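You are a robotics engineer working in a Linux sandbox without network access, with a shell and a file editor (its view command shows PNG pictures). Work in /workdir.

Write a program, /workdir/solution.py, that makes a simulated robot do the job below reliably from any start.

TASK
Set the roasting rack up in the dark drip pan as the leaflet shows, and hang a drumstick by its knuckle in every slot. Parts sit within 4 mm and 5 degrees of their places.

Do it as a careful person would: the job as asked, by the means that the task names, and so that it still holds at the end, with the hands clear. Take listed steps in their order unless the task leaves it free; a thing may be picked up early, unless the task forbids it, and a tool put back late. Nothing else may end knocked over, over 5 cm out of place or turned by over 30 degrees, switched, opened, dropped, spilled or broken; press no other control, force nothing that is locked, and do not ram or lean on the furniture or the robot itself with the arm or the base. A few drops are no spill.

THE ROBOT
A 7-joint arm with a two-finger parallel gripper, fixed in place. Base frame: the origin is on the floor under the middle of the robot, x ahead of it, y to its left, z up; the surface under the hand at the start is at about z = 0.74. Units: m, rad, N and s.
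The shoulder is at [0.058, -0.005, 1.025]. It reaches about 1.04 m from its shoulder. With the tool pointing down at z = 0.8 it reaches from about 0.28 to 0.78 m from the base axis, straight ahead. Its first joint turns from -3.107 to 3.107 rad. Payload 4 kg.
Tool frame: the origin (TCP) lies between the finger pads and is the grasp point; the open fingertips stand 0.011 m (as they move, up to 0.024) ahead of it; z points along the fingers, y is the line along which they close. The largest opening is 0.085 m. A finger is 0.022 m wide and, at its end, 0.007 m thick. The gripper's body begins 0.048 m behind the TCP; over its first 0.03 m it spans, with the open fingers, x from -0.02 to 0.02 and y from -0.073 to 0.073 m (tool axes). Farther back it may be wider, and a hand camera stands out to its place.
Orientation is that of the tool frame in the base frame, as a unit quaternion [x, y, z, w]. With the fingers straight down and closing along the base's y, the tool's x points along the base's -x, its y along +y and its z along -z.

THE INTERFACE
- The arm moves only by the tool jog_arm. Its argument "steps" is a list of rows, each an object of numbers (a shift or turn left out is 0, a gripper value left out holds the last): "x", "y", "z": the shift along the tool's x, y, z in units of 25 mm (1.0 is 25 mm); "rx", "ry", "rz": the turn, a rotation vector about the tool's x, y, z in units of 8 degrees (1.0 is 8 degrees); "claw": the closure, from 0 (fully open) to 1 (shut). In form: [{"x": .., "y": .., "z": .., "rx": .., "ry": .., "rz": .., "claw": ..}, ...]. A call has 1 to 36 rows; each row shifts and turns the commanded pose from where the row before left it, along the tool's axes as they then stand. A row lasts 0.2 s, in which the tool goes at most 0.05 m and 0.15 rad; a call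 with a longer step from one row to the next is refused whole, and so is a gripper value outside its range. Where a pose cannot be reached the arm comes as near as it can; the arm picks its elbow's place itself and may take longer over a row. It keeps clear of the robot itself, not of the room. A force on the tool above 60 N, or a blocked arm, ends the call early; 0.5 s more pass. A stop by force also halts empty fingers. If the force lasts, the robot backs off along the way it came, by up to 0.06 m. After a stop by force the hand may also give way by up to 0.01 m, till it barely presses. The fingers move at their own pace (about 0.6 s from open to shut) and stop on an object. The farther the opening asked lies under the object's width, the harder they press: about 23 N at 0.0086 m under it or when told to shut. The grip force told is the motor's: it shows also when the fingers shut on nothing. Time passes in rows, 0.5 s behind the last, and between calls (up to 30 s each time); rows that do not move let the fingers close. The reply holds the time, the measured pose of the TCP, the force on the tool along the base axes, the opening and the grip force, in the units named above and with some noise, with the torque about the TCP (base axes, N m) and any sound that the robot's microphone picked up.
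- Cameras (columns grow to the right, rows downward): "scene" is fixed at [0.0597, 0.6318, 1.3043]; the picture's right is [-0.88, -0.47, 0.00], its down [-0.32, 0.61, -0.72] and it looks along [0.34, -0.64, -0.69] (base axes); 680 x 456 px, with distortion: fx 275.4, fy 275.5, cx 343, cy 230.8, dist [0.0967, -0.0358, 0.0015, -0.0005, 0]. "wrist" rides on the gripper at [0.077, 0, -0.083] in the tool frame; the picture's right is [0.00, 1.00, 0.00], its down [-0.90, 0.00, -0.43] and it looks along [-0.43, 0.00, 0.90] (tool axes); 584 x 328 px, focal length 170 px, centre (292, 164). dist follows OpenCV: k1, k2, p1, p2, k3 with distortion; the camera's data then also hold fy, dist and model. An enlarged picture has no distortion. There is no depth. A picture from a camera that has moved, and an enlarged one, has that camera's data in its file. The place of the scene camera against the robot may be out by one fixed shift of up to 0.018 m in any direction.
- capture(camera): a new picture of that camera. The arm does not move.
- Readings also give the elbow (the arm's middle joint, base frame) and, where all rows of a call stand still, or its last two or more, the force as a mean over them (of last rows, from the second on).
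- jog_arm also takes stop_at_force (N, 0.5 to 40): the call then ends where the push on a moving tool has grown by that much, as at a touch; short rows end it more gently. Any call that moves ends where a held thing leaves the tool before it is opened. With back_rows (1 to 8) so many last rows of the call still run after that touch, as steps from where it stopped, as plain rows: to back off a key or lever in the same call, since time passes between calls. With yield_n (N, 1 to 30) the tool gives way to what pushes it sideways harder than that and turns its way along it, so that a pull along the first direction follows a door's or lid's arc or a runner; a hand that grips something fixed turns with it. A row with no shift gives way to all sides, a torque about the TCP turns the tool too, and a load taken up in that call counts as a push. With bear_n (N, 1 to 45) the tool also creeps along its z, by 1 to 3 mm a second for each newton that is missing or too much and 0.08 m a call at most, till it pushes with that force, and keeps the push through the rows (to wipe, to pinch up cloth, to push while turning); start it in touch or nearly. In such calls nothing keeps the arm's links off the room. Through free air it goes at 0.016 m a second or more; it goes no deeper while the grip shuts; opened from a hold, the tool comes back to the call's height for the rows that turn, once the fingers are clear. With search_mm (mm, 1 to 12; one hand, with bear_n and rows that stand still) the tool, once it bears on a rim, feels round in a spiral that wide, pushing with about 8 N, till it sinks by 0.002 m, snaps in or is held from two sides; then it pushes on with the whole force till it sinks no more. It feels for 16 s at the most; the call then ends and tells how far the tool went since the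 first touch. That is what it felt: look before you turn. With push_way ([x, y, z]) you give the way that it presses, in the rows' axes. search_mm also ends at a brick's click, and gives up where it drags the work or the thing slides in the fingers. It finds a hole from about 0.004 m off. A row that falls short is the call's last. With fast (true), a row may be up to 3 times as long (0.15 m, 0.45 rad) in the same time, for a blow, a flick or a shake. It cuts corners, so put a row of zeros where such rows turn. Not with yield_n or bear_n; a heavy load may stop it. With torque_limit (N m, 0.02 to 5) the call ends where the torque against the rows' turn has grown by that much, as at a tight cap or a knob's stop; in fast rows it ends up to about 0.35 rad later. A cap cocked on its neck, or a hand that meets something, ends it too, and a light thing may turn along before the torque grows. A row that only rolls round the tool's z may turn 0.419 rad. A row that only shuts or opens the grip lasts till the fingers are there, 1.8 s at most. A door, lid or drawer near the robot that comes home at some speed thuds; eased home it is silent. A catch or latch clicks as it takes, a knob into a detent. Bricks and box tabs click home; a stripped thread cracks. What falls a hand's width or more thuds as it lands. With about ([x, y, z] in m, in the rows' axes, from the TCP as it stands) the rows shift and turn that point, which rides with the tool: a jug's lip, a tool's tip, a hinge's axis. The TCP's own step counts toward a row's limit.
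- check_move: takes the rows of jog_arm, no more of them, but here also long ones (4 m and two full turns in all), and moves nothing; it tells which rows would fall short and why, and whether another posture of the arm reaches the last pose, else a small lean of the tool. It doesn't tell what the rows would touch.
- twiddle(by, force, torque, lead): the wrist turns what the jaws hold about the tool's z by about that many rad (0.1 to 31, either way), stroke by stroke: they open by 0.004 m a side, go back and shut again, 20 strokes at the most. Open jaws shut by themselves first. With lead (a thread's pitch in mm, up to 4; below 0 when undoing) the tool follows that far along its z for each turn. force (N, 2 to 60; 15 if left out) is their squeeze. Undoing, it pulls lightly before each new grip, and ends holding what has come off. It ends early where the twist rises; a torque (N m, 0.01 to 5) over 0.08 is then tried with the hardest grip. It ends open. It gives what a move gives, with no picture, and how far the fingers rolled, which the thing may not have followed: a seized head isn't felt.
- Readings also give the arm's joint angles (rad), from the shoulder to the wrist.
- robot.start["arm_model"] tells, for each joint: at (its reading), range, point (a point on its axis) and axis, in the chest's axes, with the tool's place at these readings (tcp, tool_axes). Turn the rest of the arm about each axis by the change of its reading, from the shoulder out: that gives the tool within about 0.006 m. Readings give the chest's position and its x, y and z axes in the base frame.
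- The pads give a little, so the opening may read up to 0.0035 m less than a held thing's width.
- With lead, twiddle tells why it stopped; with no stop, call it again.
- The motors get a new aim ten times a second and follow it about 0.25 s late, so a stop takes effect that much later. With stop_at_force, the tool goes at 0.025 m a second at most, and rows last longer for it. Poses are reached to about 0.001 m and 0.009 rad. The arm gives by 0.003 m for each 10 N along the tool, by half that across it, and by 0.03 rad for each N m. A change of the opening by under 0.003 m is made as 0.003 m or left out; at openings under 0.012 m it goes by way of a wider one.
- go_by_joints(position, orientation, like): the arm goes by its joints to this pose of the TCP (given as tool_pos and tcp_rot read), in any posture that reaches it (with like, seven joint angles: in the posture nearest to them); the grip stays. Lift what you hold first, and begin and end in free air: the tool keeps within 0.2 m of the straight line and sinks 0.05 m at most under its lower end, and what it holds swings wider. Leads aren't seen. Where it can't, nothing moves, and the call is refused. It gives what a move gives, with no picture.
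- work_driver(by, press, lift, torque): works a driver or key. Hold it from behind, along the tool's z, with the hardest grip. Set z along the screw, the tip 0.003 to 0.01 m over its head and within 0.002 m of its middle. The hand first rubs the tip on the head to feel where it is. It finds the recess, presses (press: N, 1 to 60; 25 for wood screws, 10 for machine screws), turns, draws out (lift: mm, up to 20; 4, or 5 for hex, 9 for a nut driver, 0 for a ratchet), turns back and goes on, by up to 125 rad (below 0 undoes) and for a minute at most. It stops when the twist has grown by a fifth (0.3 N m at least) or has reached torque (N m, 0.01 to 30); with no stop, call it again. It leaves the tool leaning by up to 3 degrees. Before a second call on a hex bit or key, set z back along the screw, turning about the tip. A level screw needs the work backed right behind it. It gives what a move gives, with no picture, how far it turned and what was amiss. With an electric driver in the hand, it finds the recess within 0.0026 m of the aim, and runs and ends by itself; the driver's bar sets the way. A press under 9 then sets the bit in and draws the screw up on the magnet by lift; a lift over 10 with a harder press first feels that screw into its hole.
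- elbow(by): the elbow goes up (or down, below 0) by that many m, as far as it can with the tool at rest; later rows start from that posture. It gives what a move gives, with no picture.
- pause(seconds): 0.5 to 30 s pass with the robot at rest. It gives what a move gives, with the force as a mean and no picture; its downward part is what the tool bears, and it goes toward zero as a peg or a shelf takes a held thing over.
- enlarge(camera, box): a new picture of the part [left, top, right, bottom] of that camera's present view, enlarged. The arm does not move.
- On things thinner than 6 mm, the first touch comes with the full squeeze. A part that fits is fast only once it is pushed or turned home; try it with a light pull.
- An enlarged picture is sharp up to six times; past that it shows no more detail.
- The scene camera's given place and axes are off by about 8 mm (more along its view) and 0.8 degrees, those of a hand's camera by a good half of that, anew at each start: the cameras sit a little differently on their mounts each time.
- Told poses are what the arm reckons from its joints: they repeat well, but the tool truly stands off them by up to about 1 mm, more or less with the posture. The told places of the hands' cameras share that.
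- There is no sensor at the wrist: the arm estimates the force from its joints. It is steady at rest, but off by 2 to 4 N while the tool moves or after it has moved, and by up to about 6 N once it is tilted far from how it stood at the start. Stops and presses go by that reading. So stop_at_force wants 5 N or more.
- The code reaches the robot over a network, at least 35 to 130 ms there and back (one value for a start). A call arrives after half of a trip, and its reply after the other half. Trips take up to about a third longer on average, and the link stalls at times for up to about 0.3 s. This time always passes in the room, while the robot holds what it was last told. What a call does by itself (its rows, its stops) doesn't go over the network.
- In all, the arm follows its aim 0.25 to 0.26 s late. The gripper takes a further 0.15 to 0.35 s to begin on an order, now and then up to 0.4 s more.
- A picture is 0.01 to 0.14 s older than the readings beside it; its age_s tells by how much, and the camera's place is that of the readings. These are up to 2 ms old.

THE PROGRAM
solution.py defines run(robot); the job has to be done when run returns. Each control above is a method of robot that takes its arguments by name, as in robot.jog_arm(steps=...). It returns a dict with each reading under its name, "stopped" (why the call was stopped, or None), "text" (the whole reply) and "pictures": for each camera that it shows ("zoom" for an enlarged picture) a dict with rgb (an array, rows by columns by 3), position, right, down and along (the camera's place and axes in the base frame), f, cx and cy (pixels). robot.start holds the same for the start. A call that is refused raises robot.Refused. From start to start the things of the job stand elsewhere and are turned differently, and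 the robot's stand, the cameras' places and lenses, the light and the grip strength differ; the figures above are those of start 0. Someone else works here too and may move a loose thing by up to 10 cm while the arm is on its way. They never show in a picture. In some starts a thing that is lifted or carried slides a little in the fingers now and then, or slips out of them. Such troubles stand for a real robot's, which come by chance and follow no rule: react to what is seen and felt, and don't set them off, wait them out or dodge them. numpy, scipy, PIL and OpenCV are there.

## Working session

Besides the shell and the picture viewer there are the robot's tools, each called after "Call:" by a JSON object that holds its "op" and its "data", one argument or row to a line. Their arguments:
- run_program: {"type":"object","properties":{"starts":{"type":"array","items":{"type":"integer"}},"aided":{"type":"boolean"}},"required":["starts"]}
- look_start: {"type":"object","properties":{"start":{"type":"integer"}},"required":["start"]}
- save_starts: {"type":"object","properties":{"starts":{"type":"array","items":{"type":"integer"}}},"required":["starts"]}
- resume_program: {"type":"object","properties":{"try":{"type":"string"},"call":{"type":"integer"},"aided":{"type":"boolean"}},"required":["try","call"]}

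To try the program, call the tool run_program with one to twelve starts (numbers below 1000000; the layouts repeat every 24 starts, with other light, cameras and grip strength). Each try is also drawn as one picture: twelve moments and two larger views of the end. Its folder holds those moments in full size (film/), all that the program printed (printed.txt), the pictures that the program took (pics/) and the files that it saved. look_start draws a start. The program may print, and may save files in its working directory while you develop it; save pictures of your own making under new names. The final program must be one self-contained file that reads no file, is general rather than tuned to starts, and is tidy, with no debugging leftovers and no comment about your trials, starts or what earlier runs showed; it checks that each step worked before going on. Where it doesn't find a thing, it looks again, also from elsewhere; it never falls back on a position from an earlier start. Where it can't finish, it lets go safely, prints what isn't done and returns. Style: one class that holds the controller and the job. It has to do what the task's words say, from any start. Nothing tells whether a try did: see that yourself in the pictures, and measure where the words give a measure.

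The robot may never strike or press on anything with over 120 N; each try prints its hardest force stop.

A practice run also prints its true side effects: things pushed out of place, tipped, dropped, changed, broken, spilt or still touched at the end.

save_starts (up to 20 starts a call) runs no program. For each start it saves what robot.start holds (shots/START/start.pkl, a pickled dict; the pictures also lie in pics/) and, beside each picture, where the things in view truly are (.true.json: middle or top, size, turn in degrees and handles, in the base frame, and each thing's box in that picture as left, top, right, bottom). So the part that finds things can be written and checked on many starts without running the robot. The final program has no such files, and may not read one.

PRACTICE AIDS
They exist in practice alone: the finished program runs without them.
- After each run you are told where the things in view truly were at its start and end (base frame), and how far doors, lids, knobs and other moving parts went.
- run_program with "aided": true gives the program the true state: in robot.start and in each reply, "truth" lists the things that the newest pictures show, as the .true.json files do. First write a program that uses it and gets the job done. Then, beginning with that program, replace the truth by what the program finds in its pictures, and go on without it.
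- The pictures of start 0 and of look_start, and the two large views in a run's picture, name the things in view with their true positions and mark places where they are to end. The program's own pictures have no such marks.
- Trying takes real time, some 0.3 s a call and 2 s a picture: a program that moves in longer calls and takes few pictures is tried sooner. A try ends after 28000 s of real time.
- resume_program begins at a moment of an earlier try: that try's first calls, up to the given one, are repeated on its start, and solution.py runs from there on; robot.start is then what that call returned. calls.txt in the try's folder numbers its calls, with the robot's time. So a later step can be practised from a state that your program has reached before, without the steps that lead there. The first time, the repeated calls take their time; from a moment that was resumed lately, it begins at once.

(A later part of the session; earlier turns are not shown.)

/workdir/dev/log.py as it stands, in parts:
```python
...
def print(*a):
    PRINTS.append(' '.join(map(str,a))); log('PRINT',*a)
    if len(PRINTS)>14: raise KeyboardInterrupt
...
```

Call:
{"op": "run_program", "data": {
  "starts": [32,33,35,48,49,50,52,53,58],
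  "aided": true
}}

```text
start 32: the program ran to its end; ended at 878 s after 520 calls; force stops 0; side effects: none; picture: runs/029_start32/film.png
truly, at the start (base frame, m): dark drip pan middle [0.447, 0.31, 0.767], turned -46.0 degrees; steel leg frame middle [0.682, 0.05, 0.824], turned -46.0 degrees; steel leg frame middle [0.739, 0.106, 0.824], turned -46.0 degrees; slotted steel plate middle [0.205, 0.562, 0.764], turned -46.0 degrees; chicken drumstick middle [0.233, 0.373, 0.77], turned 47.0 degrees; chicken drumstick middle [0.289, 0.42, 0.77], turned 44.0 degrees; chicken drumstick middle [0.34, 0.47, 0.77], turned 39.0 degrees; chicken drumstick middle [0.4, 0.523, 0.77], turned 43.0 degrees; chicken drumstick middle [0.505, 0.094, 0.77], turned -141.0 degrees; chicken drumstick middle [0.55, 0.147, 0.77], turned -135.0 degrees; chicken drumstick middle [0.611, 0.196, 0.77], turned -137.0 degrees; chicken drumstick middle [0.661, 0.247, 0.77], turned -132.0 degrees; green cutting board middle [0.447, 0.31, 0.746], turned -46.0 degrees
truly, at the end (base frame, m): dark drip pan middle [0.447, 0.311, 0.767], turned -46.0 degrees; steel leg frame middle [0.359, 0.227, 0.822], turned -46.0 degrees; steel leg frame middle [0.536, 0.395, 0.822], turned -46.0 degrees; slotted steel plate middle [0.447, 0.311, 0.89], turned -47.0 degrees; chicken drumstick middle [0.361, 0.279, 0.834], turned -50.0 degrees; chicken drumstick middle [0.402, 0.318, 0.834], turned -43.0 degrees; chicken drumstick middle [0.443, 0.356, 0.834], turned -46.0 degrees; chicken drumstick middle [0.483, 0.395, 0.834], turned -49.0 degrees; chicken drumstick middle [0.41, 0.228, 0.834], turned -47.0 degrees; chicken drumstick middle [0.451, 0.265, 0.834], turned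 -47.0 degrees; chicken drumstick middle [0.491, 0.305, 0.834], turned -46.0 degrees; chicken drumstick middle [0.533, 0.343, 0.834], turned -48.0 degrees; green cutting board middle [0.447, 0.31, 0.746], turned -46.0 degrees; frame stand middle [0.712, 0.079, 0.767], turned -46.0 degrees; drumstick rack leaflet middle [0.619, 0.624, 0.873], turned -33.0 degrees
Done: the rack stands and eight drumsticks hang in it.

start 33: the program ran to its end; ended at 961 s after 559 calls; force stops 0; side effects: none; picture: runs/029_start33/film.png
truly, at the start (base frame, m): dark drip pan middle [0.553, 0.233, 0.767], turned -45.0 degrees; steel leg frame middle [0.791, -0.024, 0.824], turned -45.0 degrees; steel leg frame middle [0.848, 0.033, 0.824], turned -45.0 degrees; slotted steel plate middle [0.234, 0.484, 0.764], turned 106.0 degrees; chicken drumstick middle [0.337, 0.293, 0.77], turned 48.0 degrees; chicken drumstick middle [0.393, 0.34, 0.77], turned 45.0 degrees; chicken drumstick middle [0.442, 0.391, 0.77], turned 40.0 degrees; chicken drumstick middle [0.501, 0.445, 0.77], turned 44.0 degrees; chicken drumstick middle [0.613, 0.017, 0.77], turned -140.0 degrees; chicken drumstick middle [0.657, 0.072, 0.77], turned -134.0 degrees; chicken drumstick middle [0.718, 0.122, 0.77], turned -136.0 degrees; chicken drumstick middle [0.768, 0.173, 0.77], turned -131.0 degrees; green cutting board middle [0.553, 0.233, 0.746], turned -45.0 degrees; frame stand middle [0.821, 0.006, 0.767], turned -45.0 degrees
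truly, at the end (base frame, m): dark drip pan middle [0.552, 0.234, 0.767], turned -45.0 degrees; steel leg frame middle [0.465, 0.148, 0.822], turned -45.0 degrees; steel leg frame middle [0.639, 0.32, 0.822], turned -45.0 degrees; slotted steel plate middle [0.552, 0.234, 0.89], turned 135.0 degrees; chicken drumstick middle [0.466, 0.202, 0.834], turned -52.0 degrees; chicken drumstick middle [0.506, 0.241, 0.834], turned -46.0 degrees; chicken drumstick middle [0.547, 0.279, 0.834], turned -45.0 degrees; chicken drumstick middle [0.586, 0.319, 0.834], turned -50.0 degrees; chicken drumstick middle [0.519, 0.149, 0.834], turned -46.0 degrees; chicken drumstick middle [0.559, 0.188, 0.834], turned -45.0 degrees; chicken drumstick middle [0.598, 0.227, 0.834], turned -48.0 degrees; chicken drumstick middle [0.637, 0.268, 0.834], turned -44.0 degrees; green cutting board middle [0.553, 0.233, 0.746], turned -45.0 degrees; frame stand middle [0.821, 0.006, 0.767], turned -45.0 degrees; drumstick rack leaflet middle [0.711, 0.543, 0.873], turned -47.0 degrees
Done: the rack stands and eight drumsticks hang in it.

start 35: the program ran to its end; ended at 1101 s after 613 calls; force stops 0; side effects: none; picture: runs/029_start35/film.png
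truly, at the start (base frame, m): dark drip pan middle [0.535, 0.353, 0.767], turned -45.0 degrees; steel leg frame middle [0.773, 0.096, 0.824], turned -45.0 degrees; steel leg frame middle [0.83, 0.152, 0.824], turned -45.0 degrees; slotted steel plate middle [0.246, 0.668, 0.764], turned -71.0 degrees; chicken drumstick middle [0.32, 0.412, 0.77], turned 48.0 degrees; chicken drumstick middle [0.375, 0.46, 0.77], turned 45.0 degrees; chicken drumstick middle [0.425, 0.511, 0.77], turned 40.0 degrees; chicken drumstick middle [0.484, 0.564, 0.77], turned 44.0 degrees; chicken drumstick middle [0.596, 0.136, 0.77], turned -140.0 degrees; chicken drumstick middle [0.639, 0.191, 0.77], turned -134.0 degrees; chicken drumstick middle [0.7, 0.241, 0.77], turned -136.0 degrees; chicken drumstick middle [0.75, 0.292, 0.77], turned -131.0 degrees; green cutting board middle [0.535, 0.353, 0.746], turned -45.0 degrees; frame stand middle [0.803, 0.125, 0.767], turned -45.0 degrees; drumstick rack leaflet middle [0.805, 0.476, 0.873], turned -44.0 degrees
truly, at the end (base frame, m): dark drip pan middle [0.535, 0.353, 0.767], turned -45.0 degrees; steel leg frame middle [0.622, 0.439, 0.822], turned -45.0 degrees; steel leg frame middle [0.448, 0.266, 0.822], turned -45.0 degrees; slotted steel plate middle [0.536, 0.354, 0.89], turned -45.0 degrees; chicken drumstick middle [0.451, 0.32, 0.834], turned -46.0 degrees; chicken drumstick middle [0.491, 0.361, 0.834], turned -47.0 degrees; chicken drumstick middle [0.532, 0.4, 0.834], turned -50.0 degrees; chicken drumstick middle [0.569, 0.439, 0.834], turned -40.0 degrees; chicken drumstick middle [0.502, 0.27, 0.834], turned -46.0 degrees; chicken drumstick middle [0.541, 0.309, 0.834], turned -45.0 degrees; chicken drumstick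 middle [0.581, 0.349, 0.834], turned -45.0 degrees; chicken drumstick middle [0.622, 0.387, 0.834], turned -45.0 degrees; green cutting board middle [0.535, 0.353, 0.746], turned -45.0 degrees; drumstick rack leaflet middle [0.805, 0.476, 0.873], turned -44.0 degrees; frame stand middle [0.803, 0.125, 0.767], turned -45.0 degrees
a drumstick: it doesn't stay in its place | Done: the rack stands and eight drumsticks hang in it.

start 48: the program ran to its end; ended at 378 s after 213 calls; force stops 0; side effects: none; picture: runs/029_start48/film.png
truly, at the start (base frame, m): dark drip pan middle [0.513, 0.179, 0.767], turned -45.0 degrees; steel leg frame middle [0.751, -0.078, 0.824], turned -45.0 degrees; steel leg frame middle [0.808, -0.022, 0.824], turned -45.0 degrees; slotted steel plate middle [0.221, 0.439, 0.764], turned -60.0 degrees; chicken drumstick middle [0.298, 0.239, 0.77], turned 48.0 degrees; chicken drumstick middle [0.354, 0.287, 0.77], turned 45.0 degrees; chicken drumstick middle [0.403, 0.337, 0.77], turned 40.0 degrees; chicken drumstick middle [0.463, 0.391, 0.77], turned 44.0 degrees; chicken drumstick middle [0.573, -0.037, 0.77], turned -140.0 degrees; chicken drumstick middle [0.617, 0.017, 0.77], turned -134.0 degrees; chicken drumstick middle [0.678, 0.067, 0.77], turned -136.0 degrees; chicken drumstick middle [0.728, 0.118, 0.77], turned -131.0 degrees; green cutting board middle [0.513, 0.179, 0.746], turned -45.0 degrees
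truly, at the end (base frame, m): dark drip pan middle [0.513, 0.18, 0.767], turned -45.0 degrees; steel leg frame middle [0.425, 0.095, 0.822], turned -45.0 degrees; steel leg frame middle [0.599, 0.266, 0.822], turned -45.0 degrees; slotted steel plate middle [0.578, 0.103, 0.788], turned -46.0 degrees; chicken drumstick middle [0.298, 0.239, 0.77], turned 48.0 degrees; chicken drumstick middle [0.354, 0.287, 0.77], turned 45.0 degrees; chicken drumstick middle [0.403, 0.337, 0.77], turned 40.0 degrees; chicken drumstick middle [0.596, 0.209, 0.785], turned 45.0 degrees; chicken drumstick middle [0.574, -0.038, 0.771], turned -140.0 degrees; chicken drumstick middle [0.62, 0.017, 0.771], turned -137.0 degrees; chicken drumstick middle [0.679, 0.066, 0.771], turned -136.0 degrees; chicken drumstick middle [0.729, 0.117, 0.771], turned -131.0 degrees; green cutting board middle [0.513, 0.179, 0.746], turned -45.0 degrees; drumstick rack leaflet middle [0.725, 0.387, 0.873], turned -42.0 degrees
a drumstick: there is no free way | a drumstick: there is no free way | a drumstick: there is no free way | a drumstick: the plate isn't in sight | a drumstick: the plate isn't in sight | a drumstick: the plate isn't in sight | a drumstick: the plate isn't in sight | a drumstick: the plate isn't in sight | a drumstick: the plate isn't in sight | a drumstick: the plate isn't in sight | a drumstick:

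start 49: the program ran to its end; ended at 964 s after 567 calls; force stops 0; side effects: none; picture: runs/029_start49/film.png
truly, at the start (base frame, m): dark drip pan middle [0.494, 0.274, 0.767], turned -43.0 degrees; steel leg frame middle [0.742, 0.027, 0.824], turned -43.0 degrees; steel leg frame middle [0.797, 0.085, 0.824], turned -43.0 degrees; slotted steel plate middle [0.208, 0.582, 0.764], turned -106.0 degrees; chicken drumstick middle [0.277, 0.325, 0.77], turned 50.0 degrees; chicken drumstick middle [0.33, 0.375, 0.77], turned 47.0 degrees; chicken drumstick middle [0.378, 0.428, 0.77], turned 43.0 degrees; chicken drumstick middle [0.435, 0.484, 0.77], turned 46.0 degrees; chicken drumstick middle [0.563, 0.06, 0.77], turned -137.0 degrees; chicken drumstick middle [0.605, 0.117, 0.77], turned -131.0 degrees; chicken drumstick middle [0.664, 0.169, 0.77], turned -134.0 degrees; chicken drumstick middle [0.711, 0.222, 0.77], turned -129.0 degrees; green cutting board middle [0.494, 0.274, 0.746], turned -43.0 degrees; drumstick rack leaflet middle [0.738, 0.53, 0.873], turned -28.0 degrees; frame stand middle [0.771, 0.057, 0.767], turned -43.0 degrees
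truly, at the end (base frame, m): dark drip pan middle [0.493, 0.274, 0.767], turned -43.0 degrees; steel leg frame middle [0.409, 0.185, 0.822], turned -43.0 degrees; steel leg frame middle [0.577, 0.364, 0.822], turned -43.0 degrees; slotted steel plate middle [0.493, 0.274, 0.89], turned -43.0 degrees; chicken drumstick middle [0.409, 0.238, 0.834], turned -44.0 degrees; chicken drumstick middle [0.446, 0.278, 0.834], turned -43.0 degrees; chicken drumstick middle [0.485, 0.319, 0.834], turned -42.0 degrees; chicken drumstick middle [0.523, 0.361, 0.834], turned -44.0 degrees; chicken drumstick middle [0.46, 0.188, 0.834], turned -42.0 degrees; chicken drumstick middle [0.498, 0.229, 0.834], turned -45.0 degrees; chicken drumstick middle [0.538, 0.27, 0.834], turned -43.0 degrees; chicken drumstick middle [0.576, 0.311, 0.834], turned -43.0 degrees; green cutting board middle [0.494, 0.274, 0.746], turned -43.0 degrees; frame stand middle [0.77, 0.057, 0.767], turned -43.0 degrees; drumstick rack leaflet middle [0.738, 0.53, 0.873], turned -28.0 degrees
a drumstick: it doesn't stay in its place | Done: the rack stands and eight drumsticks hang in it.

start 50: the program ran to its end; ended at 1242 s after 701 calls; force stops 0; side effects: none; picture: runs/029_start50/film.png
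truly, at the start (base frame, m): dark drip pan middle [0.558, 0.204, 0.767], turned -47.0 degrees; steel leg frame middle [0.79, -0.058, 0.824], turned -47.0 degrees; steel leg frame middle [0.849, -0.003, 0.824], turned -47.0 degrees; slotted steel plate middle [0.277, 0.532, 0.764], turned 25.0 degrees; chicken drumstick middle [0.345, 0.269, 0.77], turned 46.0 degrees; chicken drumstick middle [0.401, 0.315, 0.77], turned 44.0 degrees; chicken drumstick middle [0.452, 0.365, 0.77], turned 39.0 degrees; chicken drumstick middle [0.512, 0.417, 0.77], turned 43.0 degrees; chicken drumstick middle [0.614, -0.013, 0.77], turned -141.0 degrees; chicken drumstick middle [0.659, 0.04, 0.77], turned -135.0 degrees; chicken drumstick middle [0.721, 0.089, 0.77], turned -137.0 degrees; chicken drumstick middle [0.772, 0.138, 0.77], turned -133.0 degrees; frame stand middle [0.821, -0.029, 0.767], turned -47.0 degrees; green cutting board middle [0.558, 0.204, 0.746], turned -47.0 degrees
truly, at the end (base frame, m): dark drip pan middle [0.558, 0.205, 0.767], turned -47.0 degrees; steel leg frame middle [0.469, 0.121, 0.822], turned -47.0 degrees; steel leg frame middle [0.647, 0.289, 0.822], turned -47.0 degrees; slotted steel plate middle [0.559, 0.207, 0.89], turned -46.0 degrees; chicken drumstick middle [0.473, 0.175, 0.834], turned -49.0 degrees; chicken drumstick middle [0.513, 0.214, 0.834], turned -44.0 degrees; chicken drumstick middle [0.554, 0.253, 0.834], turned -48.0 degrees; chicken drumstick middle [0.595, 0.291, 0.834], turned -44.0 degrees; chicken drumstick middle [0.523, 0.123, 0.834], turned -45.0 degrees; chicken drumstick middle [0.564, 0.16, 0.834], turned -45.0 degrees; chicken drumstick middle [0.605, 0.199, 0.834], turned -49.0 degrees; chicken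 drumstick middle [0.645, 0.238, 0.834], turned -47.0 degrees; green cutting board middle [0.558, 0.204, 0.746], turned -47.0 degrees; frame stand middle [0.821, -0.029, 0.767], turned -47.0 degrees; drumstick rack leaflet middle [0.764, 0.472, 0.873], turned -32.0 degrees
a drumstick: it doesn't stay in its place | Done: the rack stands and eight drumsticks hang in it.

start 52: the program ran to its end; ended at 1069 s after 619 calls; force stops 0; side effects: none; picture: runs/029_start52/film.png
truly, at the start (base frame, m): dark drip pan middle [0.561, 0.19, 0.767], turned -46.0 degrees; steel leg frame middle [0.797, -0.068, 0.824], turned -46.0 degrees; steel leg frame middle [0.854, -0.012, 0.824], turned -46.0 degrees; slotted steel plate middle [0.291, 0.526, 0.764], turned 21.0 degrees; chicken drumstick middle [0.346, 0.251, 0.77], turned 47.0 degrees; chicken drumstick middle [0.402, 0.299, 0.77], turned 45.0 degrees; chicken drumstick middle [0.452, 0.349, 0.77], turned 40.0 degrees; chicken drumstick middle [0.511, 0.402, 0.77], turned 43.0 degrees; chicken drumstick middle [0.62, -0.026, 0.77], turned -140.0 degrees; chicken drumstick middle [0.664, 0.028, 0.77], turned -134.0 degrees; chicken drumstick middle [0.725, 0.078, 0.77], turned -136.0 degrees; chicken drumstick middle [0.775, 0.128, 0.77], turned -132.0 degrees; green cutting board middle [0.561, 0.19, 0.746], turned -46.0 degrees; drumstick rack leaflet middle [0.707, 0.45, 0.873], turned -42.0 degrees
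truly, at the end (base frame, m): dark drip pan middle [0.56, 0.191, 0.767], turned -46.0 degrees; steel leg frame middle [0.473, 0.106, 0.822], turned -46.0 degrees; steel leg frame middle [0.648, 0.276, 0.822], turned -46.0 degrees; slotted steel plate middle [0.562, 0.192, 0.89], turned -46.0 degrees; chicken drumstick middle [0.476, 0.159, 0.834], turned -46.0 degrees; chicken drumstick middle [0.517, 0.198, 0.834], turned -43.0 degrees; chicken drumstick middle [0.555, 0.237, 0.834], turned -43.0 degrees; chicken drumstick middle [0.596, 0.277, 0.834], turned -46.0 degrees; chicken drumstick middle [0.526, 0.108, 0.834], turned -48.0 degrees; chicken drumstick middle [0.566, 0.147, 0.834], turned -45.0 degrees; chicken drumstick middle [0.606, 0.186, 0.834], turned -46.0 degrees; chicken drumstick middle [0.646, 0.226, 0.834], turned -45.0 degrees; green cutting board middle [0.561, 0.19, 0.746], turned -46.0 degrees; drumstick rack leaflet middle [0.707, 0.45, 0.873], turned -42.0 degrees; frame stand middle [0.827, -0.039, 0.767], turned -46.0 degrees
Done: the rack stands and eight drumsticks hang in it.

start 53: the program ran to its end; ended at 898 s after 527 calls; force stops 0; side effects: none; picture: runs/029_start53/film.png
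truly, at the start (base frame, m): dark drip pan middle [0.523, 0.24, 0.767], turned -46.0 degrees; steel leg frame middle [0.759, -0.019, 0.824], turned -46.0 degrees; steel leg frame middle [0.816, 0.036, 0.824], turned -46.0 degrees; slotted steel plate middle [0.245, 0.497, 0.764], turned -28.0 degrees; chicken drumstick middle [0.309, 0.302, 0.77], turned 47.0 degrees; chicken drumstick middle [0.365, 0.349, 0.77], turned 44.0 degrees; chicken drumstick middle [0.415, 0.399, 0.77], turned 40.0 degrees; chicken drumstick middle [0.474, 0.452, 0.77], turned 43.0 degrees; chicken drumstick middle [0.582, 0.023, 0.77], turned -140.0 degrees; chicken drumstick middle [0.626, 0.077, 0.77], turned -134.0 degrees; chicken drumstick middle [0.687, 0.127, 0.77], turned -136.0 degrees; chicken drumstick middle [0.737, 0.177, 0.77], turned -132.0 degrees; green cutting board middle [0.523, 0.24, 0.746], turned -46.0 degrees
truly, at the end (base frame, m): dark drip pan middle [0.523, 0.24, 0.767], turned -46.0 degrees; steel leg frame middle [0.436, 0.156, 0.822], turned -46.0 degrees; steel leg frame middle [0.61, 0.325, 0.822], turned -46.0 degrees; slotted steel plate middle [0.523, 0.241, 0.89], turned -45.0 degrees; chicken drumstick middle [0.437, 0.208, 0.834], turned -46.0 degrees; chicken drumstick middle [0.478, 0.247, 0.834], turned -45.0 degrees; chicken drumstick middle [0.518, 0.286, 0.834], turned -44.0 degrees; chicken drumstick middle [0.558, 0.325, 0.834], turned -45.0 degrees; chicken drumstick middle [0.488, 0.156, 0.834], turned -45.0 degrees; chicken drumstick middle [0.528, 0.195, 0.834], turned -45.0 degrees; chicken drumstick middle [0.568, 0.235, 0.834], turned -46.0 degrees; chicken drumstick middle [0.608, 0.274, 0.834], turned -47.0 degrees; green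 cutting board middle [0.523, 0.24, 0.746], turned -46.0 degrees; frame stand middle [0.788, 0.01, 0.767], turned -46.0 degrees; drumstick rack leaflet middle [0.808, 0.433, 0.873], turned -40.0 degrees
a drumstick: it slipped out of the fingers | Done: the rack stands and eight drumsticks hang in it.

start 58: the program ran to its end; ended at 844 s after 502 calls; force stops 0; side effects: none; picture: runs/029_start58/film.png
truly, at the start (base frame, m): dark drip pan middle [0.545, 0.216, 0.767], turned -44.0 degrees; steel leg frame middle [0.789, -0.035, 0.824], turned -44.0 degrees; steel leg frame middle [0.845, 0.023, 0.824], turned -44.0 degrees; slotted steel plate middle [0.231, 0.513, 0.764], turned -23.0 degrees; chicken drumstick middle [0.328, 0.27, 0.77], turned 49.0 degrees; chicken drumstick middle [0.383, 0.319, 0.77], turned 46.0 degrees; chicken drumstick middle [0.431, 0.371, 0.77], turned 42.0 degrees; chicken drumstick middle [0.489, 0.426, 0.77], turned 45.0 degrees; chicken drumstick middle [0.611, 0.001, 0.77], turned -138.0 degrees; chicken drumstick middle [0.653, 0.057, 0.77], turned -132.0 degrees; chicken drumstick middle [0.713, 0.108, 0.77], turned -135.0 degrees; chicken drumstick middle [0.761, 0.16, 0.77], turned -130.0 degrees; green cutting board middle [0.545, 0.216, 0.746], turned -44.0 degrees
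truly, at the end (base frame, m): dark drip pan middle [0.545, 0.216, 0.767], turned -44.0 degrees; steel leg frame middle [0.46, 0.128, 0.822], turned -44.0 degrees; steel leg frame middle [0.629, 0.304, 0.822], turned -44.0 degrees; slotted steel plate middle [0.545, 0.217, 0.89], turned -44.0 degrees; chicken drumstick middle [0.461, 0.182, 0.834], turned -44.0 degrees; chicken drumstick middle [0.5, 0.223, 0.834], turned -43.0 degrees; chicken drumstick middle [0.539, 0.262, 0.834], turned -41.0 degrees; chicken drumstick middle [0.578, 0.303, 0.834], turned -42.0 degrees; chicken drumstick middle [0.513, 0.132, 0.834], turned -42.0 degrees; chicken drumstick middle [0.552, 0.172, 0.834], turned -43.0 degrees; chicken drumstick middle [0.591, 0.213, 0.834], turned -45.0 degrees; chicken drumstick middle [0.629, 0.253, 0.834], turned -44.0 degrees; green cutting board middle [0.545, 0.216, 0.746], turned -44.0 degrees; frame stand middle [0.818, -0.005, 0.767], turned -44.0 degrees; drumstick rack leaflet middle [0.789, 0.465, 0.873], turned -51.0 degrees
Done: the rack stands and eight drumsticks hang in it.
```

```bash
cd /workdir; sed -n '/^hang/,$p' runs/029_start48/log.txt | cut -c1-200 | head -30; sed -n '88,125p' runs/029_start48/calls.txt | cut -c1-60 | paste - - -
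```

```text
hang [-1.0, 0.084] t=170 call=88
    pick [-205.  114.   20.] handy lean 11
    sticks 26 8 true 8 [1, 1, 1, 1, 1, 2, 2, 1]
    pick [-205.  113.   20.] handy lean 10
    took w 42.8 F 25.6
    fit 27 STICK measure_stick 0.90 [ 0.7 -1.5 -1.5  4.9  0.6  0.8] 
    inhand [ 0.1 -3.  -0.   0.7  0.5  0.7]
    plan tilt 13 roll 1 m 0.41
    fit 28 STICK measure_stick 0.94 [-1.8 -0.8 -0.8 -1.   2.8 -0.1] 
    inhand [-0.6 -1.5  1.1 -4.4  0.2  0.6]
    fit 28 PLATE follow_plate 0.70 [-0.9 -1.  -0.1  0.   0.  -0. ] 
    plan tilt 10 roll -50 m 0.28
    fit 29 STICK measure_stick 0.91 [ 3.  -1.9 -0.2 -3.9 -8.   1.9] 
    inhand [-0.  -1.8  1.2 -3.6  0.1  0.6]
set_knuckle [-1.0, 0.084] t=215 call=112
PRINT Trouble with a drumstick: there is no free way
recover [] t=215 call=112
PRINT Trouble with a drumstick: there is no free way
recover [] t=218 call=113
PRINT Trouble with a drumstick: there is no free way
recover [] t=220 call=114
    MOVED slotted steel plate [0.578, 0.103, 0.788] -46.0 27
    MOVED chicken drumstick [0.596, 0.209, 0.785] 45.0 76
    fit 30 PLATE follow_plate 0.38 [-107.7   16.1  101.8    0.     0.     0.6] 
    fit 30 PLATE follow_plate 0.37 [-107.8   16.2  101.4    0.     0.     0.6] 
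    fit 31 PLATE follow_plate 0.32 [-102.3    7.   102.1    0.     0.     0.6] 
    fit 31 PLATE follow_plate 0.34 [-103.9  -37.9  102.5    0.     0.     1. ] 
    fit 32 PLATE follow_plate 0.35 [-96.3  12.  102.3   0.    0.    1.1] 
    fit 32 PLATE follow_plate 0.37 [-95.6  12.2 102.4   0.    0.    0.8] 
    fit 33 PLATE follow_plate 0.32 [-96.9  12.2 102.3   0.    0.    1.1] 
88 170.1 s enlarge	89 171.5 s jog_arm	90 174.8 s go_by_joints
91 177.7 s go_by_joints	92 180.4 s go_by_joints	93 183.4 s go_by_joints
94 186.1 s go_by_joints	95 187.4 s go_by_joints	96 187.5 s capture
97 189.9 s jog_arm	98 192.1 s jog_arm	99 194.0 s jog_arm
100 195.8 s jog_arm	101 195.8 s capture	102 198.4 s go_by_joints
103 201.4 s go_by_joints	104 204.2 s go_by_joints	105 205.1 s go_by_joints
106 205.2 s capture	107 210.1 s jog_arm	108 212.3 s jog_arm
109 212.4 s capture	110 213.3 s jog_arm	111 214.5 s jog_arm
112 215.3 s jog_arm	113 217.5 s jog_arm	114 220.4 s jog_arm
115 223.2 s jog_arm	116 226.9 s go_by_joints	117 234.5 s go_by_joints
118 242.2 s go_by_joints	119 242.2 s capture	120 245.6 s go_by_joints
121 245.6 s capture	122 249.5 s go_by_joints	123 249.6 s capture
124 252.2 s go_by_joints	125 252.3 s capture	
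```

View /workdir/runs/029_start48/film.png

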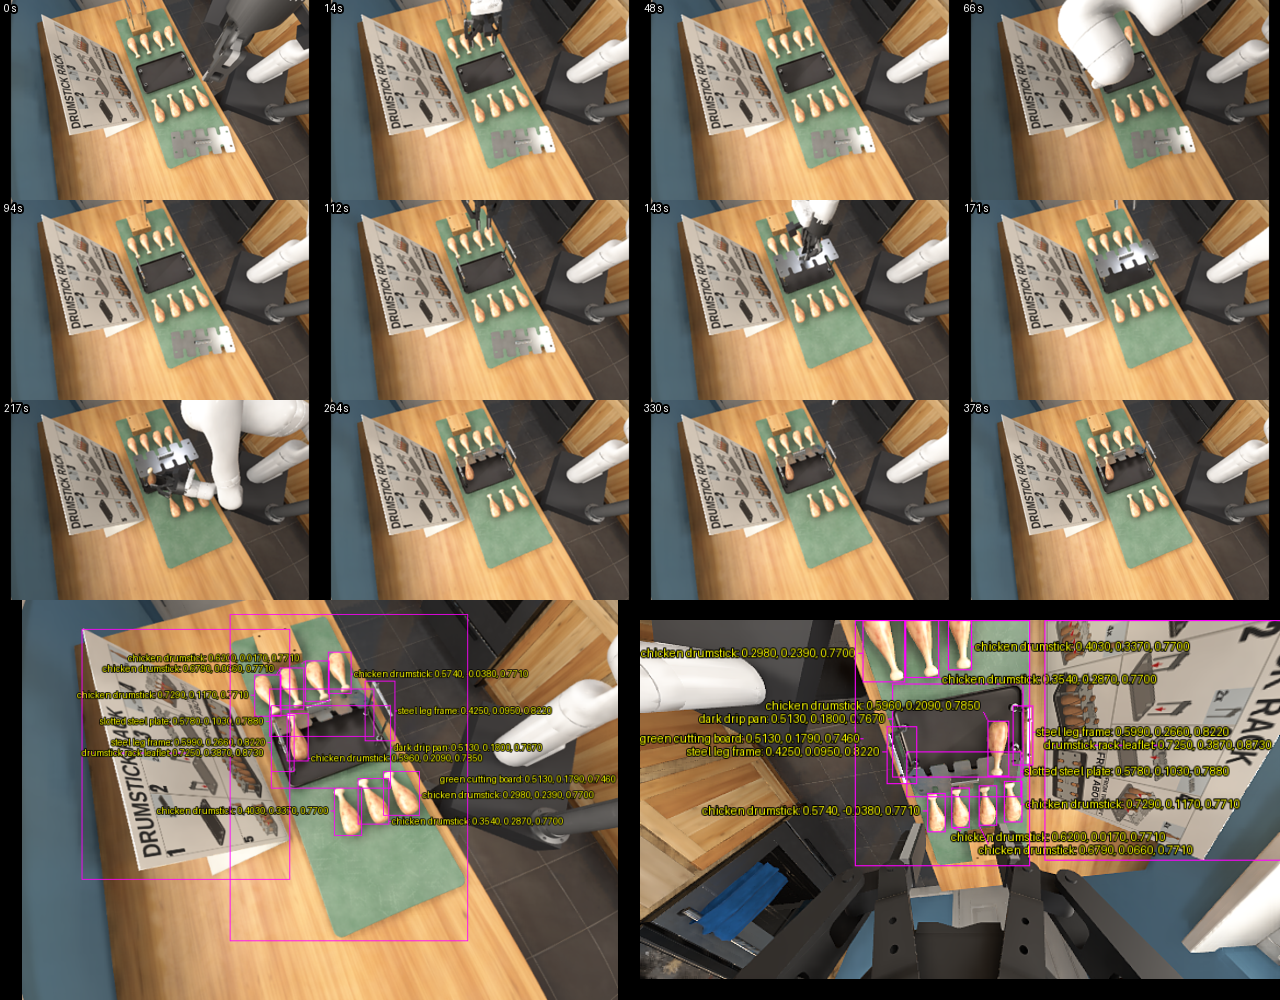

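```bash
cd /workdir; cat > solution.py <<'E'
def run(robot):
    print(robot.start['joint angles'], robot.start['tool_pos'], robot.start['elbow'])
    print(robot.check_move(steps=[{'z':-0.567}]*6)['text'][:600])
    r=robot.jog_arm(steps=[{'z':-0.567}]*6); print(r['stopped'], r['text'][:700])
E
```

```text
(no output)
```

Call:
{"op": "resume_program", "data": {
  "try": "029_start48",
  "call": 111
}}

```text
start 48: the program ran to its end; ended at 215 s after 2 calls; force stops 0; side effects: dr stick3 is still touched; picture: runs/030_start48/film.png
truly, at the start (base frame, m): dark drip pan middle [0.513, 0.179, 0.767], turned -45.0 degrees; steel leg frame middle [0.751, -0.078, 0.824], turned -45.0 degrees; steel leg frame middle [0.808, -0.022, 0.824], turned -45.0 degrees; slotted steel plate middle [0.221, 0.439, 0.764], turned -60.0 degrees; chicken drumstick middle [0.298, 0.239, 0.77], turned 48.0 degrees; chicken drumstick middle [0.354, 0.287, 0.77], turned 45.0 degrees; chicken drumstick middle [0.403, 0.337, 0.77], turned 40.0 degrees; chicken drumstick middle [0.463, 0.391, 0.77], turned 44.0 degrees; chicken drumstick middle [0.573, -0.037, 0.77], turned -140.0 degrees; chicken drumstick middle [0.617, 0.017, 0.77], turned -134.0 degrees; chicken drumstick middle [0.678, 0.067, 0.77], turned -136.0 degrees; chicken drumstick middle [0.728, 0.118, 0.77], turned -131.0 degrees; green cutting board middle [0.513, 0.179, 0.746], turned -45.0 degrees
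truly, at the end (base frame, m): dark drip pan middle [0.513, 0.18, 0.767], turned -45.0 degrees; steel leg frame middle [0.426, 0.094, 0.822], turned -45.0 degrees; steel leg frame middle [0.6, 0.266, 0.822], turned -45.0 degrees; slotted steel plate middle [0.514, 0.181, 0.89], turned -45.0 degrees; chicken drumstick middle [0.298, 0.239, 0.77], turned 48.0 degrees; chicken drumstick middle [0.354, 0.287, 0.77], turned 45.0 degrees; chicken drumstick middle [0.403, 0.337, 0.77], turned 40.0 degrees; chicken drumstick middle [0.546, 0.271, 0.835], turned 81.0 degrees; chicken drumstick middle [0.573, -0.037, 0.77], turned -140.0 degrees; chicken drumstick middle [0.617, 0.017, 0.77], turned -134.0 degrees; chicken drumstick middle [0.678, 0.067, 0.77], turned -136.0 degrees; chicken drumstick middle [0.728, 0.118, 0.77], turned -131.0 degrees; green cutting board middle [0.513, 0.179, 0.746], turned -45.0 degrees; drumstick rack leaflet middle [0.725, 0.387, 0.873], turned -42.0 degrees; frame stand middle [0.78, -0.049, 0.767], turned -46.0 degrees
[0.517, 1.365, -0.583, 2.232, 2.485, 2.039, -3.049] [0.525, 0.2737, 0.8174] [0.421, 0.1981, 1.114]
would fall short: row 1, 2, 3, 4, 5, 6 (row 1: joint 6, 7 at its end (1 is at the shoulder); short by 0.007 m and 0.0 rad; another posture of the arm reaches the last pose)
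None clock: 215.3
tool_pos: [0.5185, 0.2727, 0.8192]
tcp_rot: [0.773, -0.014, 0.63, -0.072]
wrist_force: [-0.4, -1.2, -0.1]
moment: [0.29, 0.1, 0.62]
gripper_width: 0.0508
gripper_force: 0.0
joint angles: [0.522, 1.363, -0.59, 2.255, 2.478, 2.051, -3.056]
elbow: [0.42, 0.199, 1.1149]
out of reach, approached as far as the arm can: row 1 (row 1: joint 6, 7 at its end (1 is at the shoulder); short by 0.007 m and 0.0 rad)
joints allow a turn about the tool's z of: [0.0, -6.283]
chest position: [0.0, -0.0001, 1.0248]
chest axes: [[1.0, 0.0, 0.0], [0.0, 1.0, 0.0], [0.0, 0.0, 1.0]]
```

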